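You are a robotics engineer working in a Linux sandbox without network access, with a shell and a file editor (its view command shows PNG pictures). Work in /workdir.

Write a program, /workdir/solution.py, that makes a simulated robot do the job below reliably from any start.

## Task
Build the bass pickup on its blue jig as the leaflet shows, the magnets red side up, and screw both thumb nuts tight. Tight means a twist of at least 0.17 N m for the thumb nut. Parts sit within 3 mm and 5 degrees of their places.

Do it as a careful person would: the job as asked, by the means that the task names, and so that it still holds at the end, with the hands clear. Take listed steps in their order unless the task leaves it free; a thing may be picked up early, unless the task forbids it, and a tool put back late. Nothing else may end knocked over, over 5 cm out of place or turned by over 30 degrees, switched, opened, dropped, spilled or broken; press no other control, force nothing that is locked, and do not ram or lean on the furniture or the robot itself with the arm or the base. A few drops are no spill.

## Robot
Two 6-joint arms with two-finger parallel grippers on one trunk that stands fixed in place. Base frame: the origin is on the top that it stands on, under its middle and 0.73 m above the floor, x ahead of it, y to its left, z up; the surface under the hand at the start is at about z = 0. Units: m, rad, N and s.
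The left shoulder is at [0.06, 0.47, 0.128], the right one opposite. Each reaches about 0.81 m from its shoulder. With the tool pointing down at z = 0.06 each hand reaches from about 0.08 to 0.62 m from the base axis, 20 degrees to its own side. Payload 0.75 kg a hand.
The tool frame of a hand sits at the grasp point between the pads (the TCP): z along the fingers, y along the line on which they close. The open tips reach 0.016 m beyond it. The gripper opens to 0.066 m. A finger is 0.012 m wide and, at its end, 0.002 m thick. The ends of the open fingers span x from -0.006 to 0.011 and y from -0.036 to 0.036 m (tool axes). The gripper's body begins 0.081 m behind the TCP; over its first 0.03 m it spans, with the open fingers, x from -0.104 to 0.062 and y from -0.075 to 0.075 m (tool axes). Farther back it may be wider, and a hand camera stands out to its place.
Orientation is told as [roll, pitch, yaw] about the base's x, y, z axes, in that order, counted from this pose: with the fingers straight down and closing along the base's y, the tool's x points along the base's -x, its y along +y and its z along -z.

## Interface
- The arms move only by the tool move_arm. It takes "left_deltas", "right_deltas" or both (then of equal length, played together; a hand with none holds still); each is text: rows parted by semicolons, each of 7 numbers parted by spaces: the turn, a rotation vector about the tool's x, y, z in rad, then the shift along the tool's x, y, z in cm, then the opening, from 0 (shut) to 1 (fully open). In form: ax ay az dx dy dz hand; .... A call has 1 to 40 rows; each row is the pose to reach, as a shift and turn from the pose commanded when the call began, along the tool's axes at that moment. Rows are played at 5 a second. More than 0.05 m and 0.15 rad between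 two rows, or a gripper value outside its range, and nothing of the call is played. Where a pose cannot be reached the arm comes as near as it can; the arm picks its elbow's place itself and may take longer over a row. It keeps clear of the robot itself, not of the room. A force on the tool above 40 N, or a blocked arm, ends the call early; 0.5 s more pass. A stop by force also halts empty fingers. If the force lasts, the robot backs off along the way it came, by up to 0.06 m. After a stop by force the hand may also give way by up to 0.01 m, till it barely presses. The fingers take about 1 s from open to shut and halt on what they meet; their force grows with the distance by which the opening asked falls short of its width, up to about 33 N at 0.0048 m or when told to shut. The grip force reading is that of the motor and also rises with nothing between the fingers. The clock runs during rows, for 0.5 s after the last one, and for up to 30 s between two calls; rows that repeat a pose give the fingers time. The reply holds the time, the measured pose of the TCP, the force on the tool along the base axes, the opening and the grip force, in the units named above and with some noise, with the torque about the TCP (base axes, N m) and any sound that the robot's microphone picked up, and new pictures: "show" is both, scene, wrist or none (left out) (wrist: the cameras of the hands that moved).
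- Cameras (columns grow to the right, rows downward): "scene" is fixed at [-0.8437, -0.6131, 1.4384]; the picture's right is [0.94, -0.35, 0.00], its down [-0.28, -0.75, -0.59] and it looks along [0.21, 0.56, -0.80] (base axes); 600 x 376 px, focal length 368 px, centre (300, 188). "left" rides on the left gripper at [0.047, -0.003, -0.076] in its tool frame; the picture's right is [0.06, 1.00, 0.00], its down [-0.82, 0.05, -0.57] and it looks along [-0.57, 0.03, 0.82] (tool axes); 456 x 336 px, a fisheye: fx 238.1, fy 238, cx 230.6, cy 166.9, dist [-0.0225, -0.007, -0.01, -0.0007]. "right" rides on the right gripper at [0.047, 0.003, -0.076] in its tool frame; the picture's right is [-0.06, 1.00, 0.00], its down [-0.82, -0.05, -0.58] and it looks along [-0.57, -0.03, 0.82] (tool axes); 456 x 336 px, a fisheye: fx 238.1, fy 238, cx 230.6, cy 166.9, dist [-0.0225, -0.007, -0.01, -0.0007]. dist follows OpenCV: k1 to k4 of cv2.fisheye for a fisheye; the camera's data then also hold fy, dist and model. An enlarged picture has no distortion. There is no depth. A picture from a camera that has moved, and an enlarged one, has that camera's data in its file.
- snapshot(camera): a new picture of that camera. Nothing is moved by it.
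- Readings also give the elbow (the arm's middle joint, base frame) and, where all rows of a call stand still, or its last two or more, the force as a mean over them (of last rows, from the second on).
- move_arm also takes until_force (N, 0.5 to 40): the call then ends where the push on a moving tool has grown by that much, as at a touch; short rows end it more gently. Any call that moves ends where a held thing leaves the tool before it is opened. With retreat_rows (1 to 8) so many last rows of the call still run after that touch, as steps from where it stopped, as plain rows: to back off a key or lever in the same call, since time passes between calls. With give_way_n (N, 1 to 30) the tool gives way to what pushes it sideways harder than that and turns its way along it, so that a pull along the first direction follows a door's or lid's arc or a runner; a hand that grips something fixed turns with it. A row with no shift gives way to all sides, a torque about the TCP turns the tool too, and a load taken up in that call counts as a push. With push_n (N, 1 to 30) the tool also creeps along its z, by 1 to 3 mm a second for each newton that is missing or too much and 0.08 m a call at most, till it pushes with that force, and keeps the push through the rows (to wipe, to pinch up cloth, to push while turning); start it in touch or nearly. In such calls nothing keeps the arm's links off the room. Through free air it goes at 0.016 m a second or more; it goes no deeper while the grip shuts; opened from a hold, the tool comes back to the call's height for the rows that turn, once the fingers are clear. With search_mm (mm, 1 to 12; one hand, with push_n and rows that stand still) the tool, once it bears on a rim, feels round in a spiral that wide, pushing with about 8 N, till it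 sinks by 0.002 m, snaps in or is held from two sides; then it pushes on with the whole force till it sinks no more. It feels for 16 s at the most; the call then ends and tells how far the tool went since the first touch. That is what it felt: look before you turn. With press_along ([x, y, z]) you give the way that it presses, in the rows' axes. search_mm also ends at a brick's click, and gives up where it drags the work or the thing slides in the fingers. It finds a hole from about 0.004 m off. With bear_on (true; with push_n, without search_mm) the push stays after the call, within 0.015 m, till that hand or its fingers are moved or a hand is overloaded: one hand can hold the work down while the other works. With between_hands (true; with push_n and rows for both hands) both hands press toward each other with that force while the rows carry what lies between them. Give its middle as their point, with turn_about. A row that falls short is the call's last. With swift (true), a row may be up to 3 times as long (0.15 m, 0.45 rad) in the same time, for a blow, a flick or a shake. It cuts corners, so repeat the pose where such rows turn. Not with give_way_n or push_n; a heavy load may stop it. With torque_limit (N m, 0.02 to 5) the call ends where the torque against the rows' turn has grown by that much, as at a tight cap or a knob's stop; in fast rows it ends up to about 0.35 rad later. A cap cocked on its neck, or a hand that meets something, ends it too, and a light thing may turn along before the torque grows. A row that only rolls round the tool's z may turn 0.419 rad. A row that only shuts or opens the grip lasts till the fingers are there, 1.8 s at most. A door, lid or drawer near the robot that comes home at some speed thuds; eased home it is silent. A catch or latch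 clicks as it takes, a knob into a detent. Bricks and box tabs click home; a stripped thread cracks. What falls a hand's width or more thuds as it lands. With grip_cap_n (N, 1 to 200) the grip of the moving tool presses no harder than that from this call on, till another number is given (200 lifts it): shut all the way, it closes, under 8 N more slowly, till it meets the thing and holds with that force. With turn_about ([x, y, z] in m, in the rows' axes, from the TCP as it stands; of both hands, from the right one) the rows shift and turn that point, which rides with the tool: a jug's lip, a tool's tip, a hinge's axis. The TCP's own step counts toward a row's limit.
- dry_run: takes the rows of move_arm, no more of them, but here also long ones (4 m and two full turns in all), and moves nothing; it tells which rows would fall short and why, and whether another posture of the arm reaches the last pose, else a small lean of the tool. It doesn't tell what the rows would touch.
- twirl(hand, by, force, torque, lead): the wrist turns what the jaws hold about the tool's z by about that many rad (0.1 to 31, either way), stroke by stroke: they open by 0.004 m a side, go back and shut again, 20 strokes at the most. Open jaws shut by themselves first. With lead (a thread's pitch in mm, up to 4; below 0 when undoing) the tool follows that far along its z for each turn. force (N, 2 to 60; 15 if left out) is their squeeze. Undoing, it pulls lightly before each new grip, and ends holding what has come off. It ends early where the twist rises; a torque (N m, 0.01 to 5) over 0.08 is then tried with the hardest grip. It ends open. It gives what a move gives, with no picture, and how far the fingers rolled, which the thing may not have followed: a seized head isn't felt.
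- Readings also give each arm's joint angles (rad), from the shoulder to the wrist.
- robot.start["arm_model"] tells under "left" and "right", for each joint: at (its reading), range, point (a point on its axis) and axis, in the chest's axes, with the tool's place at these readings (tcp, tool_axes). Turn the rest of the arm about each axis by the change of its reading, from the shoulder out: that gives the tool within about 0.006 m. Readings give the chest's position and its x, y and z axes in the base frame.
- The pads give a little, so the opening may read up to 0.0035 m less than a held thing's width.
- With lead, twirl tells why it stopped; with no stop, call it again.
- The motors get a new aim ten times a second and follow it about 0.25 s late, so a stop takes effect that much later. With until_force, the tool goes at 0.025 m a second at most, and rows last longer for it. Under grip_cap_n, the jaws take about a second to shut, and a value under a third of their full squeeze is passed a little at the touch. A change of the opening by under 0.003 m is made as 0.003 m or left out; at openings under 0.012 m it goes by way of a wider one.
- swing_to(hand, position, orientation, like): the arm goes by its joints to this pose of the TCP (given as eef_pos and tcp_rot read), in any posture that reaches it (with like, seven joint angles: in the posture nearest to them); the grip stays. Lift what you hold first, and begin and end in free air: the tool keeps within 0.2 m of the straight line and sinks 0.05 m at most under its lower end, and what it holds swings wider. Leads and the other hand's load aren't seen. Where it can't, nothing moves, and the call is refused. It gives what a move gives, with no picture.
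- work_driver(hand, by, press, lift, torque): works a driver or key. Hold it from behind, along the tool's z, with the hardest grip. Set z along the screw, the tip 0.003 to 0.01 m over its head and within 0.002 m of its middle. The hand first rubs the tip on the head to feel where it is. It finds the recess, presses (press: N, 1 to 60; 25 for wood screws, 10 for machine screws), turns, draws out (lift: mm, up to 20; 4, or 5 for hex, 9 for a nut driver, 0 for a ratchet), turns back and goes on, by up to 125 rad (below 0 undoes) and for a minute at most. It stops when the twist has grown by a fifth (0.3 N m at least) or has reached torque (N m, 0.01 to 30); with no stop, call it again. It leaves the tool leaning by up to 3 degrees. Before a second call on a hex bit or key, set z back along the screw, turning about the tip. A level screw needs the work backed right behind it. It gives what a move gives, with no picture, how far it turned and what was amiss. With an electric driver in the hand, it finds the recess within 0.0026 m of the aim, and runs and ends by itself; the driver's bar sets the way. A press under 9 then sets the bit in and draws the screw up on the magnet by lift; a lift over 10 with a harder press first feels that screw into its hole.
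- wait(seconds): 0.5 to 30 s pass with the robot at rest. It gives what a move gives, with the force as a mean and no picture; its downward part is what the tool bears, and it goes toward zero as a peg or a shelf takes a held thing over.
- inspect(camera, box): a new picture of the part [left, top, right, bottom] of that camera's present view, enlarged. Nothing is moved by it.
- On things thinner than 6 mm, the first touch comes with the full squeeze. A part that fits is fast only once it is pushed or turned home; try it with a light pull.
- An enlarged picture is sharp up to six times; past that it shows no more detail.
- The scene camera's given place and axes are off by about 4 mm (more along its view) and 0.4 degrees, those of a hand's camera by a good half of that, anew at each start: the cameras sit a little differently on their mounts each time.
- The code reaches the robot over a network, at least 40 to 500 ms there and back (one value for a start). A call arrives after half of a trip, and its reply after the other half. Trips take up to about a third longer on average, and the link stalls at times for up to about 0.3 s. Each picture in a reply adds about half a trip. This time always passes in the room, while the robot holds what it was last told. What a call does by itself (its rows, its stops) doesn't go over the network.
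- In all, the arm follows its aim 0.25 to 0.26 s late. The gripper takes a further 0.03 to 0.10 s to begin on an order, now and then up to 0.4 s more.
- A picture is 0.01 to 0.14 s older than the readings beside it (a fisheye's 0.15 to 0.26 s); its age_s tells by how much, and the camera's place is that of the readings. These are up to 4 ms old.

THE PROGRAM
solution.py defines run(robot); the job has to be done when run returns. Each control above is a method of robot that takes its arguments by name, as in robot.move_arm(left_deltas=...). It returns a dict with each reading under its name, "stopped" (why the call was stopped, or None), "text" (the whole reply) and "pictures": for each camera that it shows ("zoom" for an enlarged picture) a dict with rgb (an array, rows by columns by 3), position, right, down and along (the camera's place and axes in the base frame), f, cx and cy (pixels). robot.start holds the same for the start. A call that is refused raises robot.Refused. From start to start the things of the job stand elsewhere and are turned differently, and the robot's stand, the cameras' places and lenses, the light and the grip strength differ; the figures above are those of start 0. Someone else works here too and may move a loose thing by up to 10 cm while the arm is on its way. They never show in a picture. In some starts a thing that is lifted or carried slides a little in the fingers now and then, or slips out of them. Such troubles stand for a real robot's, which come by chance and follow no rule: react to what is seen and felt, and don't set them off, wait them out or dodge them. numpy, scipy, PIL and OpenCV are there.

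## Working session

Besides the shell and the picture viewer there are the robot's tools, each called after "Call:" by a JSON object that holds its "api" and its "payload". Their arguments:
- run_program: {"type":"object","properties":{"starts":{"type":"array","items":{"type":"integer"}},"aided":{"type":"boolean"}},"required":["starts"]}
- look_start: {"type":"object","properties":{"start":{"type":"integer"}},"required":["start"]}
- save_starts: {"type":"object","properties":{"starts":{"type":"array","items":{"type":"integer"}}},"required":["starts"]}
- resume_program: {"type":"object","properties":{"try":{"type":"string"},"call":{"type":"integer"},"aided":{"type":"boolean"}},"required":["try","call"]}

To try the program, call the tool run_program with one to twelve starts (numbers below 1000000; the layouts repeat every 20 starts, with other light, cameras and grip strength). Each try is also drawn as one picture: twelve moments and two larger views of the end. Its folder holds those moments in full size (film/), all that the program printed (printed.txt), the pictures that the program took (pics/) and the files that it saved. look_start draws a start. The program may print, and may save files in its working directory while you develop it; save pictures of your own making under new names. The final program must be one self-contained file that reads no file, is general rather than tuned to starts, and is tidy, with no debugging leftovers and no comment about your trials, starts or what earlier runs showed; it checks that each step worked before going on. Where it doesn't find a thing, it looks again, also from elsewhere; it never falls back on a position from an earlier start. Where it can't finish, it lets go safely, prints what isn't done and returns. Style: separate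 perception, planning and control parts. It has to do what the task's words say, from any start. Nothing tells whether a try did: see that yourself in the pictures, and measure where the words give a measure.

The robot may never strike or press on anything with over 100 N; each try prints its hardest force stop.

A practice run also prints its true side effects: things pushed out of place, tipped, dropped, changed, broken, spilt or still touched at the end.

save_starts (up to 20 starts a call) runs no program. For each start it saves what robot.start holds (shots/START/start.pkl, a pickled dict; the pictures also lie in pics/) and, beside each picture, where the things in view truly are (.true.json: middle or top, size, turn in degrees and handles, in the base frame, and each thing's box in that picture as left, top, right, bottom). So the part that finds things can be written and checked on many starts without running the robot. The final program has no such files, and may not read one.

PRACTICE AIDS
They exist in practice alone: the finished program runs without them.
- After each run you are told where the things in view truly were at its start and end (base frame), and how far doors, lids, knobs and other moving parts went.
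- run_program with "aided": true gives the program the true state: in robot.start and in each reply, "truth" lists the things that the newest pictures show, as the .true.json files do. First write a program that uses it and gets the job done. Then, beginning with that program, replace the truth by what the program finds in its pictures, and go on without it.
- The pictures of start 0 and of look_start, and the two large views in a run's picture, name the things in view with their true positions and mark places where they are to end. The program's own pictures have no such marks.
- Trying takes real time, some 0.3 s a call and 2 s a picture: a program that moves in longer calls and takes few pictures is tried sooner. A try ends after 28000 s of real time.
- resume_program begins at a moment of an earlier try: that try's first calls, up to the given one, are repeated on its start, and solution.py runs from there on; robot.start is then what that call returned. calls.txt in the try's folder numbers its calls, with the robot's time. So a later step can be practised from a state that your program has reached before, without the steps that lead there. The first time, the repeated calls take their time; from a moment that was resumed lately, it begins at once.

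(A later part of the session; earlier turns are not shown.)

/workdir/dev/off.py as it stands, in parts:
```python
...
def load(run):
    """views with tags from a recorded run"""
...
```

```bash
cd /workdir; cut -c1-260 runs/013_start6/dev.txt | head -75; tail -2 runs/013_start6/dev.txt
```

```text
[3 5s]  spot spacer frame (0.83 0.50 0.49 0.43) 0.88 [310.2 249.1 33.1]
[5 8s]  landmark spacer frame 0.93 [-3.2 -0.7 5.8 13.1 -11.8 1.5]
[7 12s]  landmark spacer frame 0.94 [-3.6 -2.3 -0.5 2.6 -4.8 -3.0]
[9 17s]  landmark spacer frame 0.98 [0.2 1.4 -0.9 2.0 -4.7 0.2]
[11 21s]  landmark spacer frame 0.96 [0.2 -0.3 0.1 6.8 -6.8 0.5]
[13 24s]  landmark spacer frame 0.95 [-0.3 -0.2 -0.1 -0.7 -3.5 -1.3]
[15 29s]  landmark spacer frame 0.97 [0.4 -0.1 -0.5 12.9 -6.2 -2.5]
[19 37s]  spot jig (0.83 0.56 0.29 0.05) 0.93 [323.0 35.4 38.4]
[22 44s]  landmark jig 0.94 [-1.1 -0.3 1.6 -7.3 -3.2 -1.2]
[24 48s]  landmark jig 0.91 [0.4 0.5 -0.2 6.2 6.9 -1.8]
[26 53s]  landmark jig 0.97 [0.5 -0.6 0.3 -5.3 -6.5 3.0]
[29 60s]  spot wooden holder (0.70 0.53 0.48 0.40) 0.96 [365.1 -168.5 20.7]
[31 63s]  landmark wooden holder 0.98 [-3.5 -2.3 -2.1 -6.3 -30.7 -7.4]
[33 68s]  landmark wooden holder 0.99 [-1.0 3.4 0.4 6.9 -4.1 -0.5]
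[35 75s]  landmark wooden holder 0.99 [0.5 -0.0 -0.2 6.2 -0.3 0.5]
[37 81s]  landmark wooden holder 0.98 [0.6 0.1 -0.3 1.2 -0.1 0.4]
[39 86s]  landmark wooden holder 0.99 [-0.2 -0.5 -0.2 5.0 -0.4 0.7]
[41 92s]  landmark wooden holder 0.99 [0.3 0.2 -0.2 3.0 -1.8 0.7]
[44 98s]  landmark jig 0.94 [-1.0 5.7 1.3 -15.2 1.1 5.3]
[46 104s]  landmark jig 0.96 [-0.1 0.5 -0.4 0.4 -5.8 0.1]
[48 110s]  landmark jig 0.97 [-0.0 -0.2 0.7 0.2 0.3 -1.3]
[48 110s] calibrated ((spacer frame [317.2 237.1 27.8]) (jig [320.4 31.9 37.5]) (wooden holder [364.8 -181.0 19.9])) ([7.7 7.5 -12.3 5.9 -14.3 17.3 -3.7 -1.5 5.7 -1.9 -2.8 -0.5 104.6 246.6 -89.8] [-5.1 1.0 -1.6 -17.4 20.7 12.9 2.7 1.3 -0.5 1.5 0.4 5.4 79.1 387
[92 179s]  stock spacer frame ((0.92 317 237 24) (0.61 317 256 24) (0.34 434 11 23))
[92 179s]  stock pickup cover ((0.86 434 11 19) (0.46 430 29 19) (0.46 438 -8 19))
[92 179s]  stock baseplate ((0.89 232 238 21) (0.65 318 235 16) (0.29 348 -22 14))
[92 179s]  stock wound coil ((0.83 264 -128 25) (0.79 179 -134 20) (0.62 263 -147 26) (0.60 266 -109 24))
[92 179s]  stock bar magnet ((0.79 390 271 22) (0.75 390 201 22) (0.38 516 224 21) (0.26 330 235 17))
[92 179s]  stock thumb nut ((0.74 157 103 10) (0.74 241 27 25) (0.45 521 233 16) (0.42 519 -171 12))
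[92 179s]  stock pole piece ((0.66 471 -278 23) (0.64 452 -122 22) (0.62 345 -300 23) (0.61 305 -89 23) (0.61 266 -294 24) (0.61 432 -276 23) (0.61 439 -151 23) (0.52 482 -182 22) (0.47 280 -155 27) (0.47 219 -153 18))
[92 179s] === STATE 0
[92 179s] MOVE baseplate 0 [231.9 237.8 20.6] (left seat cost 0.06 lean 0.00 0.00 open 64.00 drop 2.75 [320.4 28.3 51.2])
[94 210s]   sight baseplate 0.91 118 [-0.8 -0.7 -0.2 0.4 -1.3 0.6]
[95 212s]    settle 0 True [0.9 -0.6 1.1 -6.3 -4.0 1.4]
[99 218s]    settle 3 True [-0.2 -0.0 -0.0 4.1 -2.1 4.4]
[100 219s]   gripped 49.50 23.10 [0.0 0.2 -0.0 1.5 -6.0 2.9]
[103 224s]   held baseplate 0.90 104 [-0.4 0.0 -0.6 5.7 3.5 2.8]
[103 224s]   stack jig 0.90 78 [1.1 -0.5 -1.1 -0.5 -0.7 0.5]
[105 226s]   held baseplate 0.90 104 [-0.1 0.0 -0.0 -1.5 -1.3 0.1]
[105 226s]   stack jig 0.93 75 [0.0 0.0 0.1 -0.5 0.5 0.6]
[113 238s]    settle 8 False [1.3 -1.3 1.9 1.1 -6.3 0.3]
[114 240s]   dipped 26.47 25.00 2.13 [0.8 -0.5 -0.0 4.7 -5.2 -0.3]
[115 244s]   wiggled 22.75 [0.5 -0.1 -0.0 7.2 -4.6 -0.1]
[116 246s]   lowered 3.73 [-0.1 0.2 -0.0 4.0 -7.7 -1.0]
[119 250s]   stack jig 0.91 119 [-0.2 0.1 0.1 -2.6 -0.9 -0.2]
[119 250s]   seated baseplate 0.95 107 [0.4 -0.3 1.7 1.2 -4.8 2.9]
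[119 250s] MOVE baseplate 1 [320.7 32.2 40.4] (left seat cost 3.16 lean 0.28 0.00 open 64.00 drop 4.59 [320.5 35.4 53.8])
[123 260s]   sight baseplate 0.88 109 [1.1 0.7 -2.6 -0.4 3.1 -2.7]
[125 263s]    settle 1 True [-0.2 0.6 0.2 5.5 -0.5 -1.4]
[131 272s]    settle 5 False [0.5 -1.7 -1.6 4.1 -1.7 -2.2]
[132 274s]   gripped 49.50 22.30 [-1.3 0.3 -1.6 -0.1 5.6 -1.0]
[135 278s]   held baseplate 0.89 106 [-2.9 -0.1 -1.6 1.5 -129.7 2.8]
[135 278s]   stack jig 0.97 72 [-1.1 -0.6 -1.1 0.1 2.1 0.2]
[137 280s]   held baseplate 0.87 106 [-0.2 -0.1 0.1 0.7 -4.1 -2.5]
[137 280s]   stack jig 0.96 77 [0.2 0.1 -0.3 -1.1 -0.9 0.9]
[142 287s]    settle 5 True [-0.1 0.4 0.6 -11.4 -5.1 0.2]
[143 289s]   dipped 24.60 25.00 4.04 [0.7 0.0 -0.1 -10.4 -17.4 -1.1]
[144 292s]   lowered 13.24 [2.5 -1.1 0.4 3.7 10.2 -1.2]
[145 296s]   wiggled 13.18 [2.6 -1.3 0.4 -0.3 6.3 -1.7]
[148 300s]   stack jig 0.91 127 [-0.1 0.3 0.2 -4.0 -0.6 0.1]
[148 300s]   seated baseplate 0.84 110 [-0.0 -0.5 14.3 22.2 2.2 -1.0]
[148 300s] MOVE baseplate 2 [320.9 31.8 53.1] (left seat cost 0.27 lean 1.28 0.00 open 64.00 drop 2.75 [320.4 28.3 51.2])
[150 302s]   sight baseplate 0.89 104 [-0.2 -0.0 0.4 21.7 2.7 1.9]
[155 310s]    settle 4 False [-1.6 1.9 -0.5 7.6 -2.2 1.0]
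[157 314s]    settle 1 True [-0.2 0.7 -0.6 5.3 -0.7 -0.3]
[158 315s]   gripped 49.50 23.10 [1.1 0.2 -0.7 -1.7 7.7 0.6]
[162 324s]   held baseplate 0.91 108 [-2.0 0.0 -1.8 -20.0 12.5 -1.5]
[162 324s]   stack jig 0.96 76 [1.2 -0.6 -1.1 -0.3 -0.7 -0.0]
[164 326s]   held baseplate 0.90 107 [0.1 0.0 0.0 -1.0 0.5 0.5]
[164 326s]   stack jig 0.92 76 [-0.0 0.3 -0.0 -0.5 0.5 -0.4]
[167 331s]    settle 3 True [0.2 -0.4 0.1 -5.5 -1.0 2.5]
[168 333s]   dipped 26.75 25.00 0.98 [0.5 -0.8 0.0 5.1 9.4 2.1]
[169 337s]   wiggled 22.65 [0.5 0.2 0.0 10.1 10.5 -0.8]
[170 340s]   lowered 13.18 [-0.9 0.6 -0.0 -2.5 -10.5 0.4]
[171 344s]   wiggled 8.05 [-0.8 0.2 -0.0 8.7 -5.3 1.9]
[174 347s]   stack jig 0.91 123 [-0.4 -0.1 -0.1 -3.9 -1.1 1.6]
[411 770s] === STATE 1
[413 780s] real 1769 s, cpu 750 s
```

```bash
cd /workdir; cut -c1-150 runs/013_start5/dev.txt | sed -n '29,200p' | grep -v -e stack -e 'settle [0-3] True' | head -90
```

```text
[92 182s]  stock pole piece ((0.68 167 -97 7) (0.67 271 147 24) (0.67 186 -204 23) (0.63 201 -178 24) (0.61 361 -334 26) (0.60 444 -116 22) (0.58 437 
[92 182s] === STATE 0
[92 182s] MOVE baseplate 0 [235.2 241.3 20.1] (left seat cost 0.06 lean 0.00 0.00 open 64.00 drop 2.75 [325.6 32.9 50.9])
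[94 212s]   sight baseplate 0.86 125 [-1.4 -0.8 -0.6 -0.0 -1.6 -0.5]
[101 223s]    settle 5 False [0.3 0.1 -0.6 -0.5 -2.1 0.8]
[102 225s]   gripped 49.40 30.20 [0.2 -0.4 -0.6 5.4 1.1 3.5]
[105 230s]   held baseplate 0.89 113 [0.6 -0.2 0.1 -4.3 2.8 3.7]
[107 232s]   held baseplate 0.89 112 [-1.0 0.0 -0.3 -1.2 -7.6 -0.7]
[115 244s]    settle 8 False [-0.3 1.1 2.0 5.0 8.5 2.7]
[116 246s]   dipped 27.81 25.00 2.61 [-1.5 0.0 -0.0 -8.1 -9.9 2.3]
[117 251s]   wiggled 27.72 [-2.3 1.1 -0.0 -10.0 -15.8 2.3]
[119 252s]   held baseplate 0.88 114 [-0.6 0.1 0.1 -2.9 -19.6 0.1]
[127 265s]    settle 8 False [0.5 0.8 1.6 -10.9 5.3 -0.5]
[128 267s]   dipped 24.75 25.00 2.68 [-0.4 -0.5 0.0 -2.0 16.0 -0.9]
[129 269s]   lowered 5.49 [-0.9 0.3 0.0 -3.0 -1.6 0.8]
[130 274s]   wiggled 5.59 [-0.9 0.6 0.0 -2.6 -3.3 0.1]
[133 278s]   seated baseplate 0.92 110 [0.1 0.1 1.0 -0.3 -1.1 -0.4]
[133 278s] === STATE 1
[133 278s] MOVE spacer frame 0 [319.7 240.1 24.2] (left seat cost 0.01 lean 0.00 0.00 open 64.00 drop 0.00 [325.7 40.0 57.2])
[136 286s]   sight spacer frame 0.96 369 [-1.5 1.1 0.3 0.4 -1.2 -1.3]
[139 292s]   gripped 49.00 29.40 [0.5 0.0 0.5 -1.3 0.6 -0.8]
[142 296s]   held spacer frame 0.91 352 [-0.4 -0.2 0.5 5.5 2.4 -0.2]
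[144 298s]   held spacer frame 0.92 351 [-0.0 0.0 0.0 0.2 0.5 0.0]
[145 301s]   dipped 27.00 22.50 0.48 [0.8 -0.5 0.0 -3.1 2.6 -0.4]
[146 305s]   wiggled 26.97 [3.0 -1.7 0.0 1.5 13.0 -0.7]
[148 306s]   held spacer frame 0.92 353 [0.0 -0.0 0.1 0.6 11.7 0.2]
[154 316s]    settle 6 True [-0.0 0.5 0.8 -8.9 -0.6 2.0]
[155 318s]   dipped 27.12 22.50 0.57 [1.9 -0.2 0.0 -0.7 -3.6 1.5]
[156 322s]   wiggled 27.07 [3.4 -0.8 0.1 -1.2 4.1 -2.1]
[158 324s]   held spacer frame 0.92 352 [0.0 0.0 0.1 0.2 5.0 0.0]
[164 333s]    settle 6 True [-0.2 0.5 -0.2 3.4 8.5 -0.1]
[165 335s]   dipped 23.20 22.50 0.64 [0.8 0.2 0.0 4.1 0.0 -1.5]
[166 338s]   lowered 2.43 [0.8 0.1 0.0 -1.1 7.0 -0.3]
[169 341s]   seated spacer frame 0.96 354 [1.6 -0.2 2.6 1.5 -1.5 -0.0]
[169 341s] MOVE spacer frame 1 [325.4 34.9 46.3] (left seat cost 0.30 lean 0.12 0.00 open 64.00 drop 9.79 [325.6 32.9 57.2])
[172 349s]   sight spacer frame 0.93 347 [1.0 -0.6 -1.4 1.0 -9.8 0.5]
[176 356s]   gripped 49.00 29.80 [-0.4 -0.3 -1.0 0.1 -3.8 -1.3]
[179 360s]   held spacer frame 0.89 349 [0.6 -0.1 -0.8 -0.6 -8.5 -0.6]
[181 362s]   held spacer frame 0.91 347 [-0.0 -0.0 0.0 0.6 0.1 0.1]
[182 364s]   dipped 26.98 22.50 8.94 [0.1 -0.5 0.0 5.8 0.9 0.8]
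[183 368s]   wiggled 20.65 [0.5 -0.4 0.0 11.6 7.9 -0.5]
[184 370s]   lowered 14.20 [0.2 0.3 -0.0 1.7 -4.4 -0.2]
[185 375s]   wiggled 9.77 [0.5 0.7 0.0 8.0 1.9 -1.5]
[188 378s]   seated spacer frame 0.95 353 [1.0 -0.3 2.7 -3.0 -1.0 1.0]
[188 378s] MOVE spacer frame 2 [325.9 37.5 46.4] (left seat cost 0.35 lean 0.18 0.00 open 64.00 drop 9.84 [325.6 32.9 57.2])
[191 386s]   sight spacer frame 0.95 351 [1.2 0.4 -1.5 -2.5 2.0 0.3]
[198 398s]    settle 4 True [0.2 -0.2 0.2 1.4 2.0 -1.6]
[199 400s]   gripped 49.00 29.90 [-0.7 0.7 -0.4 -0.3 -2.2 -1.5]
[203 409s]   held spacer frame 0.87 351 [-0.0 -0.2 0.2 4.0 3.2 -2.9]
[205 411s]   held spacer frame 0.90 351 [0.0 0.0 0.0 -1.5 0.1 -0.1]
[207 415s]   dipped 26.76 22.50 10.11 [-0.2 -0.5 -0.0 2.3 -3.9 -2.1]
[208 420s]   wiggled 21.51 [0.6 0.0 0.0 9.9 3.6 -3.7]
[209 421s]   lowered 13.85 [0.4 0.7 0.0 -1.2 0.1 -0.3]
[210 426s]   wiggled 13.84 [0.3 0.8 0.0 0.7 1.5 0.9]
[213 430s]   seated spacer frame 0.95 357 [0.7 0.1 2.7 -0.2 -4.1 3.0]
[213 430s] MOVE spacer frame 3 [325.5 37.3 46.4] (left seat cost 0.69 lean 0.23 0.00 open 64.00 drop 9.90 [325.7 40.0 57.2])
[215 432s]   sight spacer frame 0.92 352 [-1.2 -0.5 -1.7 -0.1 -4.4 0.8]
[219 439s]   gripped 49.00 30.60 [0.4 0.0 -0.5 2.3 0.9 0.9]
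[223 448s]   held spacer frame 0.92 348 [0.4 -0.2 -0.2 -1.1 -6.2 -2.0]
[225 450s]   held spacer frame 0.92 348 [-0.0 0.0 -0.0 0.7 -0.1 -0.2]
[229 457s]    settle 4 True [0.3 0.0 1.1 1.5 -1.4 0.8]
[230 459s]   dipped 24.46 22.50 9.68 [0.6 0.4 0.0 -1.8 1.2 2.0]
[231 463s]   wiggled 21.94 [1.0 0.5 -0.0 -7.0 0.6 -2.1]
[232 465s]   lowered 10.28 [0.7 -0.2 0.0 0.2 3.7 -0.3]
[235 469s]   seated spacer frame 0.96 354 [0.7 0.2 2.6 0.1 -2.9 0.7]
[235 469s] MOVE spacer frame 4 [325.8 35.7 46.3] (left seat cost 0.97 lean 0.16 0.00 open 64.00 drop 9.72 [325.7 40.0 57.2])
[237 471s]   sight spacer frame 0.95 351 [1.2 -0.4 -1.4 -0.4 -6.2 1.4]
[243 481s]   gripped 49.00 29.80 [-0.0 0.1 0.2 5.6 7.2 0.6]
[246 484s]   held spacer frame 0.90 349 [-0.4 0.1 0.2 -1.5 -7.3 0.7]
[248 487s]   held spacer frame 0.92 347 [-0.0 -0.0 -0.0 0.6 0.2 -0.1]
[250 490s]   dipped 26.30 22.50 9.90 [1.1 -0.7 -0.0 1.3 -3.9 -5.1]
[251 495s]   wiggled 22.58 [2.1 -0.1 -0.0 -4.3 -5.3 -4.9]
[252 497s]   lowered 12.85 [1.1 -0.3 0.0 -1.3 3.9 -3.4]
[253 501s]   wiggled 9.03 [1.7 -0.0 0.0 -3.9 2.4 -2.3]
[256 505s]   seated spacer frame 0.96 351 [-1.6 0.1 2.7 1.0 0.2 -2.9]
[256 505s] MOVE spacer frame 5 [325.6 34.9 46.4] (right seat cost 1.11 lean 0.06 0.00 open 64.00 drop 9.95 [325.6 32.9 57.2])
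[260 514s]   sight spacer frame 0.93 348 [1.6 -0.0 -2.0 -2.3 10.2 0.5]
[265 522s]    settle 4 False [0.6 1.3 -1.5 3.9 -0.5 1.2]
[271 532s]    settle 5 False [0.7 1.1 -3.0 6.7 -4.5 1.4]
[272 534s] MOVE spacer frame 6 [325.6 36.5 44.4] (left seat cost 2.18 lean 0.60 0.00 open 64.00 drop 8.02 [325.7 40.0 57.2])
[275 542s]   sight spacer frame 0.93 350 [0.5 0.4 0.3 -0.9 19.4 0.5]
[279 549s]   gripped 49.00 29.90 [-0.0 0.2 -0.8 2.1 -0.5 0.1]
[283 559s]   held spacer frame 0.92 350 [-0.6 0.2 -0.6 -2.0 6.8 3.5]
[285 561s]   held spacer frame 0.93 348 [0.0 -0.0 -0.0 -0.4 -0.4 0.0]
[286 564s]   dipped 23.21 22.50 7.39 [0.8 0.5 -0.0 -8.4 -6.2 -0.7]
[287 566s]   lowered 8.08 [0.7 -0.4 -0.0 0.3 -0.6 -0.9]
[290 569s]   seated spacer frame 0.96 354 [-0.6 -0.4 2.6 -0.3 2.8 -1.8]
[290 569s] MOVE spacer frame 7 [326.0 35.9 46.3] (left seat cost 0.91 lean 0.16 0.00 open 64.00 drop 9.74 [325.6 32.9 57.2])
[293 577s]   sight spacer frame 0.92 348 [-0.9 0.5 -1.3 -0.2 11.3 1.6]
[298 586s]   gripped 49.00 29.40 [-0.7 -0.3 -0.6 -1.6 -4.7 -0.0]
```

```bash
cd /workdir/dev; cat > b.py <<'E'
import pickle,numpy as np,glob
np.set_printoptions(linewidth=200,suppress=True,precision=1)
S=[]
for r in sorted(glob.glob('../runs/013*')): s=np.array(pickle.load(open(r+'/extra.pkl','rb'))[0])*1e3;S.append(s);print(r,s.shape)
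for row in S[0][:26]: print(row[0],row[1],row[2])
A=np.vstack(S)
for j in range(6):
    n,l,m=A[:,0,j],A[:,1,j],A[:,2,j]
    z=n==0;print('J',j+1,'idle',z.sum(),'rms %.2f'%np.sqrt((m[z]**2).mean()),'>1: %.2f'%(abs(m[z])>1).mean(),end=' | ')
    for sg in(1,-1):
        k=n*sg>0
        if k.sum(): print(sg,k.sum(),'need %.1f lead %.1f'%(abs(n[k]).mean(),abs(l[k]).mean()),'err q',np.percentile((m-n)[k]*sg,[10,25,50,75,90]),end=' ')
    print()
E
python3 b.py
```

```text
../runs/013_start5 (87, 3, 6)
../runs/013_start6 (67, 3, 6)
../runs/013_start7 (37, 3, 6)
[ 0.  -4.   0.  -2.5  2.5  0. ] [  0.  -11.    0.   -2.    1.5   0. ] [ 0.8 -6.2 -0.4 -3.6  3.2  0.5]
[0.  2.4 0.  0.  0.  0. ] [ 0. 11.  0.  0.  0.  0.] [-0.5  7.3  0.6  2.3  2.2 -0.9]
[ 0.  -5.5  0.  -2.5 -3.8  0. ] [  0.  -11.    0.   -2.   -1.5   0. ] [ 0.  -8.5  0.1 -3.6 -2.3 -1.4]
[ 0.   3.3  0.   2.5 -2.5  2.5] [ 0.  11.   0.   2.  -1.5  4. ] [-0.4  8.  -0.1  1.7 -3.7  1.3]
[ 0.  -4.7  0.   0.   2.5  0. ] [  0.  -11.    0.    0.    1.5   0. ] [ 0.9 -6.9  0.2  1.1  3.3  0.1]
[ 0.  -3.8  0.  -4.  -7.1  2.7] [  0.  -11.    0.   -2.   -1.5   4. ] [-0.1 -0.8  1.6 -4.3 -9.8  6.8]
[ 0.  -3.6  0.   0.   0.  -4.1] [  0.  -12.5   0.    0.    0.   -4. ] [  0.2  -0.2   5.7   1.  -11.8  -6.5]
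[ 0.  -6.8  0.   0.   6.6  2.5] [  0.  -14.    0.    0.    1.5   4. ] [-0.6 -0.3  0.3  2.   2.9  0.5]
[ 0.  -6.7  0.   0.   3.4  0. ] [  0.  -15.5   0.    0.    1.5   0. ] [-0.  -3.8  1.1  0.8 -3.5 -0.1]
[ 0.  -3.4  0.  -2.5  5.6  0. ] [  0. -11.   0.  -2.   3.   0.] [ 0.   0.1  0.6  0.4  2.3 -0. ]
[ 0.  -3.9  0.  -2.6  2.6  0. ] [  0.  -12.5   0.   -3.5   1.5   0. ] [ 0.4 -0.2  0.7 -3.8  0.6  0.1]
[ 0.  -3.8  0.   0.   0.   2.5] [  0. -14.   0.   0.   0.   4.] [-0.  -0.8  0.7 -0.1 -6.2  5.5]
[ 0.  -3.6  0.   0.   6.7 -3.6] [  0.  -15.5   0.    0.    1.5  -4. ] [-0.  -0.9  1.9  1.6 -2.  -6.7]
[ 0.  -4.   0.  -2.5 -8.   0. ] [  0.  -11.    0.   -2.   -1.5   0. ] [ 0.2  0.   1.5 -2.  -9.3 -0.8]
[ 0.  -4.8  0.   0.   0.   0. ] [  0.  -12.5   0.    0.    0.    0. ] [-0.3 -0.6  0.2 -0.1 -6.4 -0.2]
[ 0.  -4.2  0.   0.   5.8  0. ] [  0.  -14.    0.    0.    1.5   0. ] [-0.4 -0.2  0.1  3.1  1.2  0.5]
[ 0.  -4.   0.  -2.5  4.5  0. ] [  0.  -15.5   0.   -2.    3.    0. ] [ 0.5 -3.4  4.6 -1.6 -1.8  0.4]
[ 0. -3.  0.  0.  0.  0.] [  0. -11.   0.   0.   0.   0.] [-0.4 -0.5  1.2  3.  -2.8 -0.5]
[ 0.  -3.4  0.  -3.5  2.6  0. ] [  0.  -12.5   0.   -2.    1.5   0. ] [ 0.1  0.1  0.4 -0.5 -5.7  0.1]
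[ 0.  -3.7  0.  -3.3  7.9  0. ] [  0.  -14.    0.   -3.5   3.    0. ] [-0.2 -0.8  1.2 -0.1  8.1 -0. ]
[ 0.  -4.   0.  -2.7  0.   0. ] [  0.  -15.5   0.   -5.    0.    0. ] [ 0.4 -0.6  0.2 -0.2 -4.4  0.2]
[ 0.  -2.7  0.  -3.5  0.   0. ] [  0. -11.   0.  -2.   0.   0.] [-0.2 -0.4  0.9 -2.  -3.9  0.1]
[ 0.  -2.7  0.   0.   2.5  0. ] [  0.  -12.5   0.    0.    1.5   0. ] [-0.1 -0.3  0.3 -0.  -1.  -0. ]
[ 0.  -2.5  0.   0.   3.1  0. ] [  0. -14.   0.   0.   3.   0.] [ 0.1 -0.8  0.9 -0.3 -2.7  0.1]
[ 0.  -2.2  0.   0.   4.7  0. ] [  0.  -15.5   0.    0.    4.5   0. ] [ 0.6 -1.4 -0.3  0.3 -1.2  0.2]
[ 0.   0.   0.  -2.5  6.   0. ] [ 0.  0.  0. -2.  6.  0.] [-0.7  0.2  0.5  0.1  8.8 -0.3]
J 1 idle 190 rms 0.41 >1: 0.02 | 1 1 need 3.8 lead 6.0 err q [-0.6 -0.6 -0.6 -0.6 -0.6] 
J 2 idle 90 rms 1.03 >1: 0.07 | 1 33 need 4.6 lead 11.8 err q [-4.2 -3.4 -2.2 -0.   3. ] -1 68 need 4.7 lead 12.4 err q [-4.7 -3.6 -2.5 -1.2  2.1] 
J 3 idle 138 rms 1.33 >1: 0.30 | 1 39 need 7.7 lead 6.8 err q [-9.9 -5.7 -1.4  0.3  3.1] -1 14 need 7.0 lead 7.4 err q [-8.9 -7.2 -5.3 -2.4 -1.7] 
J 4 idle 93 rms 1.37 >1: 0.38 | 1 20 need 3.3 lead 2.1 err q [-2.3 -1.1  0.9  3.4  4.5] -1 78 need 3.5 lead 2.5 err q [-3.2 -2.9 -2.1 -0.9  0.9] 
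J 5 idle 40 rms 5.70 >1: 0.90 | 1 88 need 5.7 lead 2.5 err q [-8.3 -6.3 -3.7 -1.8  0.5] -1 63 need 6.9 lead 2.0 err q [-8.7 -4.  -1.1  2.6  4.9] 
J 6 idle 139 rms 0.65 >1: 0.06 | 1 26 need 3.5 lead 4.3 err q [-2.7 -2.  -0.5  1.8  3.6] -1 26 need 3.5 lead 4.1 err q [-2.5 -2.1  0.5  2.2  3.8] 
```

```bash
cd /workdir; cat > dev/ov.py <<'E'
import sys,glob,cv2,numpy as np
run=glob.glob('/workdir/runs/'+sys.argv[1]+'*')[0];ims=[]
for a in sys.argv[2:]:
    if '-' in a: lo,hi=map(int,a.split('-'));fs=[f for f in sorted(glob.glob(run+'/o/*.png')) if lo<=int(f[-8:-4])<=hi]
    else: fs=[run+'/o/%04d.png'%int(a)]
    ims+=[cv2.imread(f) for f in fs]
cols=min(len(ims),3 if len(ims)<=6 else 4);h=max(i.shape[0] for i in ims);w=max(i.shape[1] for i in ims);M=np.zeros((-(-len(ims)//cols)*h,cols*w,3),np.uint8)
for n,i in enumerate(ims): M[n//cols*h:n//cols*h+i.shape[0],n%cols*w:n%cols*w+i.shape[1]]=i
if M.shape[1]>1400: M=cv2.resize(M,None,fx=1400/M.shape[1],fy=1400/M.shape[1],interpolation=cv2.INTER_AREA)
cv2.imwrite('/workdir/view/a.png',M)
E
python3 dev/ov.py 013_start6 103 105 119 135 148 150; grep -e seated -e lowered -e wiggled -e MOVE runs/013_start6/dev.txt runs/013_start7/dev.txt | cut -c15-130 | tail -42
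```

```text
6/dev.txt:[119 250s]   seated baseplate 0.95 107 [0.4 -0.3 1.7 1.2 -4.8 2.9]
6/dev.txt:[119 250s] MOVE baseplate 1 [320.7 32.2 40.4] (left seat cost 3.16 lean 0.28 0.00 open 64.00 drop 4.59 [32
6/dev.txt:[144 292s]   lowered 13.24 [2.5 -1.1 0.4 3.7 10.2 -1.2]
6/dev.txt:[145 296s]   wiggled 13.18 [2.6 -1.3 0.4 -0.3 6.3 -1.7]
6/dev.txt:[148 300s]   seated baseplate 0.84 110 [-0.0 -0.5 14.3 22.2 2.2 -1.0]
6/dev.txt:[148 300s] MOVE baseplate 2 [320.9 31.8 53.1] (left seat cost 0.27 lean 1.28 0.00 open 64.00 drop 2.75 [32
6/dev.txt:[169 337s]   wiggled 22.65 [0.5 0.2 0.0 10.1 10.5 -0.8]
6/dev.txt:[170 340s]   lowered 13.18 [-0.9 0.6 -0.0 -2.5 -10.5 0.4]
6/dev.txt:[171 344s]   wiggled 8.05 [-0.8 0.2 -0.0 8.7 -5.3 1.9]
6/dev.txt:[174 347s]   seated baseplate 0.97 108 [0.3 -0.3 1.7 -0.8 -2.7 1.7]
6/dev.txt:[174 347s] MOVE baseplate 3 [320.8 32.1 40.4] (left seat cost 3.39 lean 0.16 0.00 open 64.00 drop 4.54 [32
6/dev.txt:[194 376s]   lowered 12.99 [-0.6 0.5 -0.0 -3.8 -8.8 0.7]
6/dev.txt:[195 381s]   wiggled 12.97 [-0.7 0.6 -0.0 -1.2 -4.8 1.6]
6/dev.txt:[198 385s]   seated baseplate 0.94 106 [-0.1 0.8 15.9 -8.8 4.7 1.2]
6/dev.txt:[198 385s] MOVE baseplate 4 [321.2 32.0 54.6] (right seat cost 0.56 lean 9.28 9.00 open 64.00 drop 3.69 [3
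6/dev.txt:[216 414s]   lowered 6.96 [0.1 -0.2 0.0 -2.9 5.8 0.9]
6/dev.txt:[217 419s]   wiggled 6.55 [0.2 -0.1 0.1 0.4 8.2 2.9]
6/dev.txt:[220 422s]   seated baseplate 0.94 117 [0.3 -0.4 1.4 7.7 4.5 -3.9]
6/dev.txt:[220 422s] MOVE spacer frame 0 [317.1 237.0 24.0] (left seat cost 0.03 lean 0.00 0.00 open 64.00 drop 0.00
6/dev.txt:[245 470s]   wiggled 26.82 [2.0 -0.2 0.0 1.0 16.1 -1.5]
6/dev.txt:[257 489s]   wiggled 26.92 [4.3 -0.7 0.1 -6.5 5.2 -5.4]
6/dev.txt:[268 508s]   wiggled 22.46 [1.4 -1.1 -0.0 -10.1 -11.0 -2.1]
6/dev.txt:[269 510s]   lowered 13.70 [1.4 -1.1 0.1 7.1 15.1 -2.1]
6/dev.txt:[270 514s]   wiggled 13.68 [1.4 -1.2 0.1 3.5 15.5 -0.8]
6/dev.txt:[273 518s]   seated spacer frame 0.97 354 [-1.3 -0.9 13.9 6.9 1.3 -0.1]
7/dev.txt:[92 184s] MOVE baseplate 0 [228.6 290.1 21.1] (left seat cost 0.27 lean 9.00 9.00 open 64.00 drop 3.49 [31
7/dev.txt:[117 253s]   wiggled 23.31 [-1.8 -0.3 -0.3 0.3 -2.1 -1.1]
7/dev.txt:[118 255s]   lowered 9.46 [-2.1 0.8 -0.3 -5.0 -13.9 -1.6]
7/dev.txt:[119 259s]   wiggled 5.28 [-2.5 0.3 -0.4 -0.2 -9.4 -1.1]
7/dev.txt:[122 264s]   seated baseplate 0.93 115 [0.1 -0.2 1.1 3.4 2.0 -2.7]
7/dev.txt:[122 264s] MOVE spacer frame 0 [313.4 290.1 24.3] (left seat cost 0.01 lean 0.00 0.00 open 64.00 drop 0.00
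7/dev.txt:[139 297s]   wiggled 26.50 [3.9 -1.7 0.0 -6.3 14.1 -6.5]
7/dev.txt:[147 312s]   wiggled 26.37 [1.6 -0.2 0.1 6.9 10.9 -7.0]
7/dev.txt:[156 327s]   wiggled 26.48 [2.6 -1.0 0.1 -1.9 8.6 -4.4]
7/dev.txt:[168 347s]   wiggled 26.16 [4.0 -1.2 0.2 -2.1 8.9 -5.2]
7/dev.txt:[176 360s]   lowered 2.41 [0.3 -0.3 0.0 7.4 6.8 -1.9]
7/dev.txt:[179 363s]   seated spacer frame 0.93 352 [0.7 -0.1 2.3 -2.0 3.7 2.2]
7/dev.txt:[179 363s] MOVE spacer frame 1 [318.5 85.3 46.1] (left seat cost 0.45 lean 0.24 0.00 open 64.00 drop 9.53 
7/dev.txt:[192 389s]   wiggled 21.00 [0.1 0.7 0.0 9.3 7.6 -2.8]
7/dev.txt:[193 391s]   lowered 13.67 [-0.1 1.1 -0.0 1.6 -1.7 -1.5]
7/dev.txt:[194 396s]   wiggled 13.57 [-0.1 1.2 -0.0 7.4 -1.4 -1.5]
7/dev.txt:[197 400s]   seated spacer frame 0.93 357 [-0.0 -0.8 13.9 0.1 -3.9 1.3]
```

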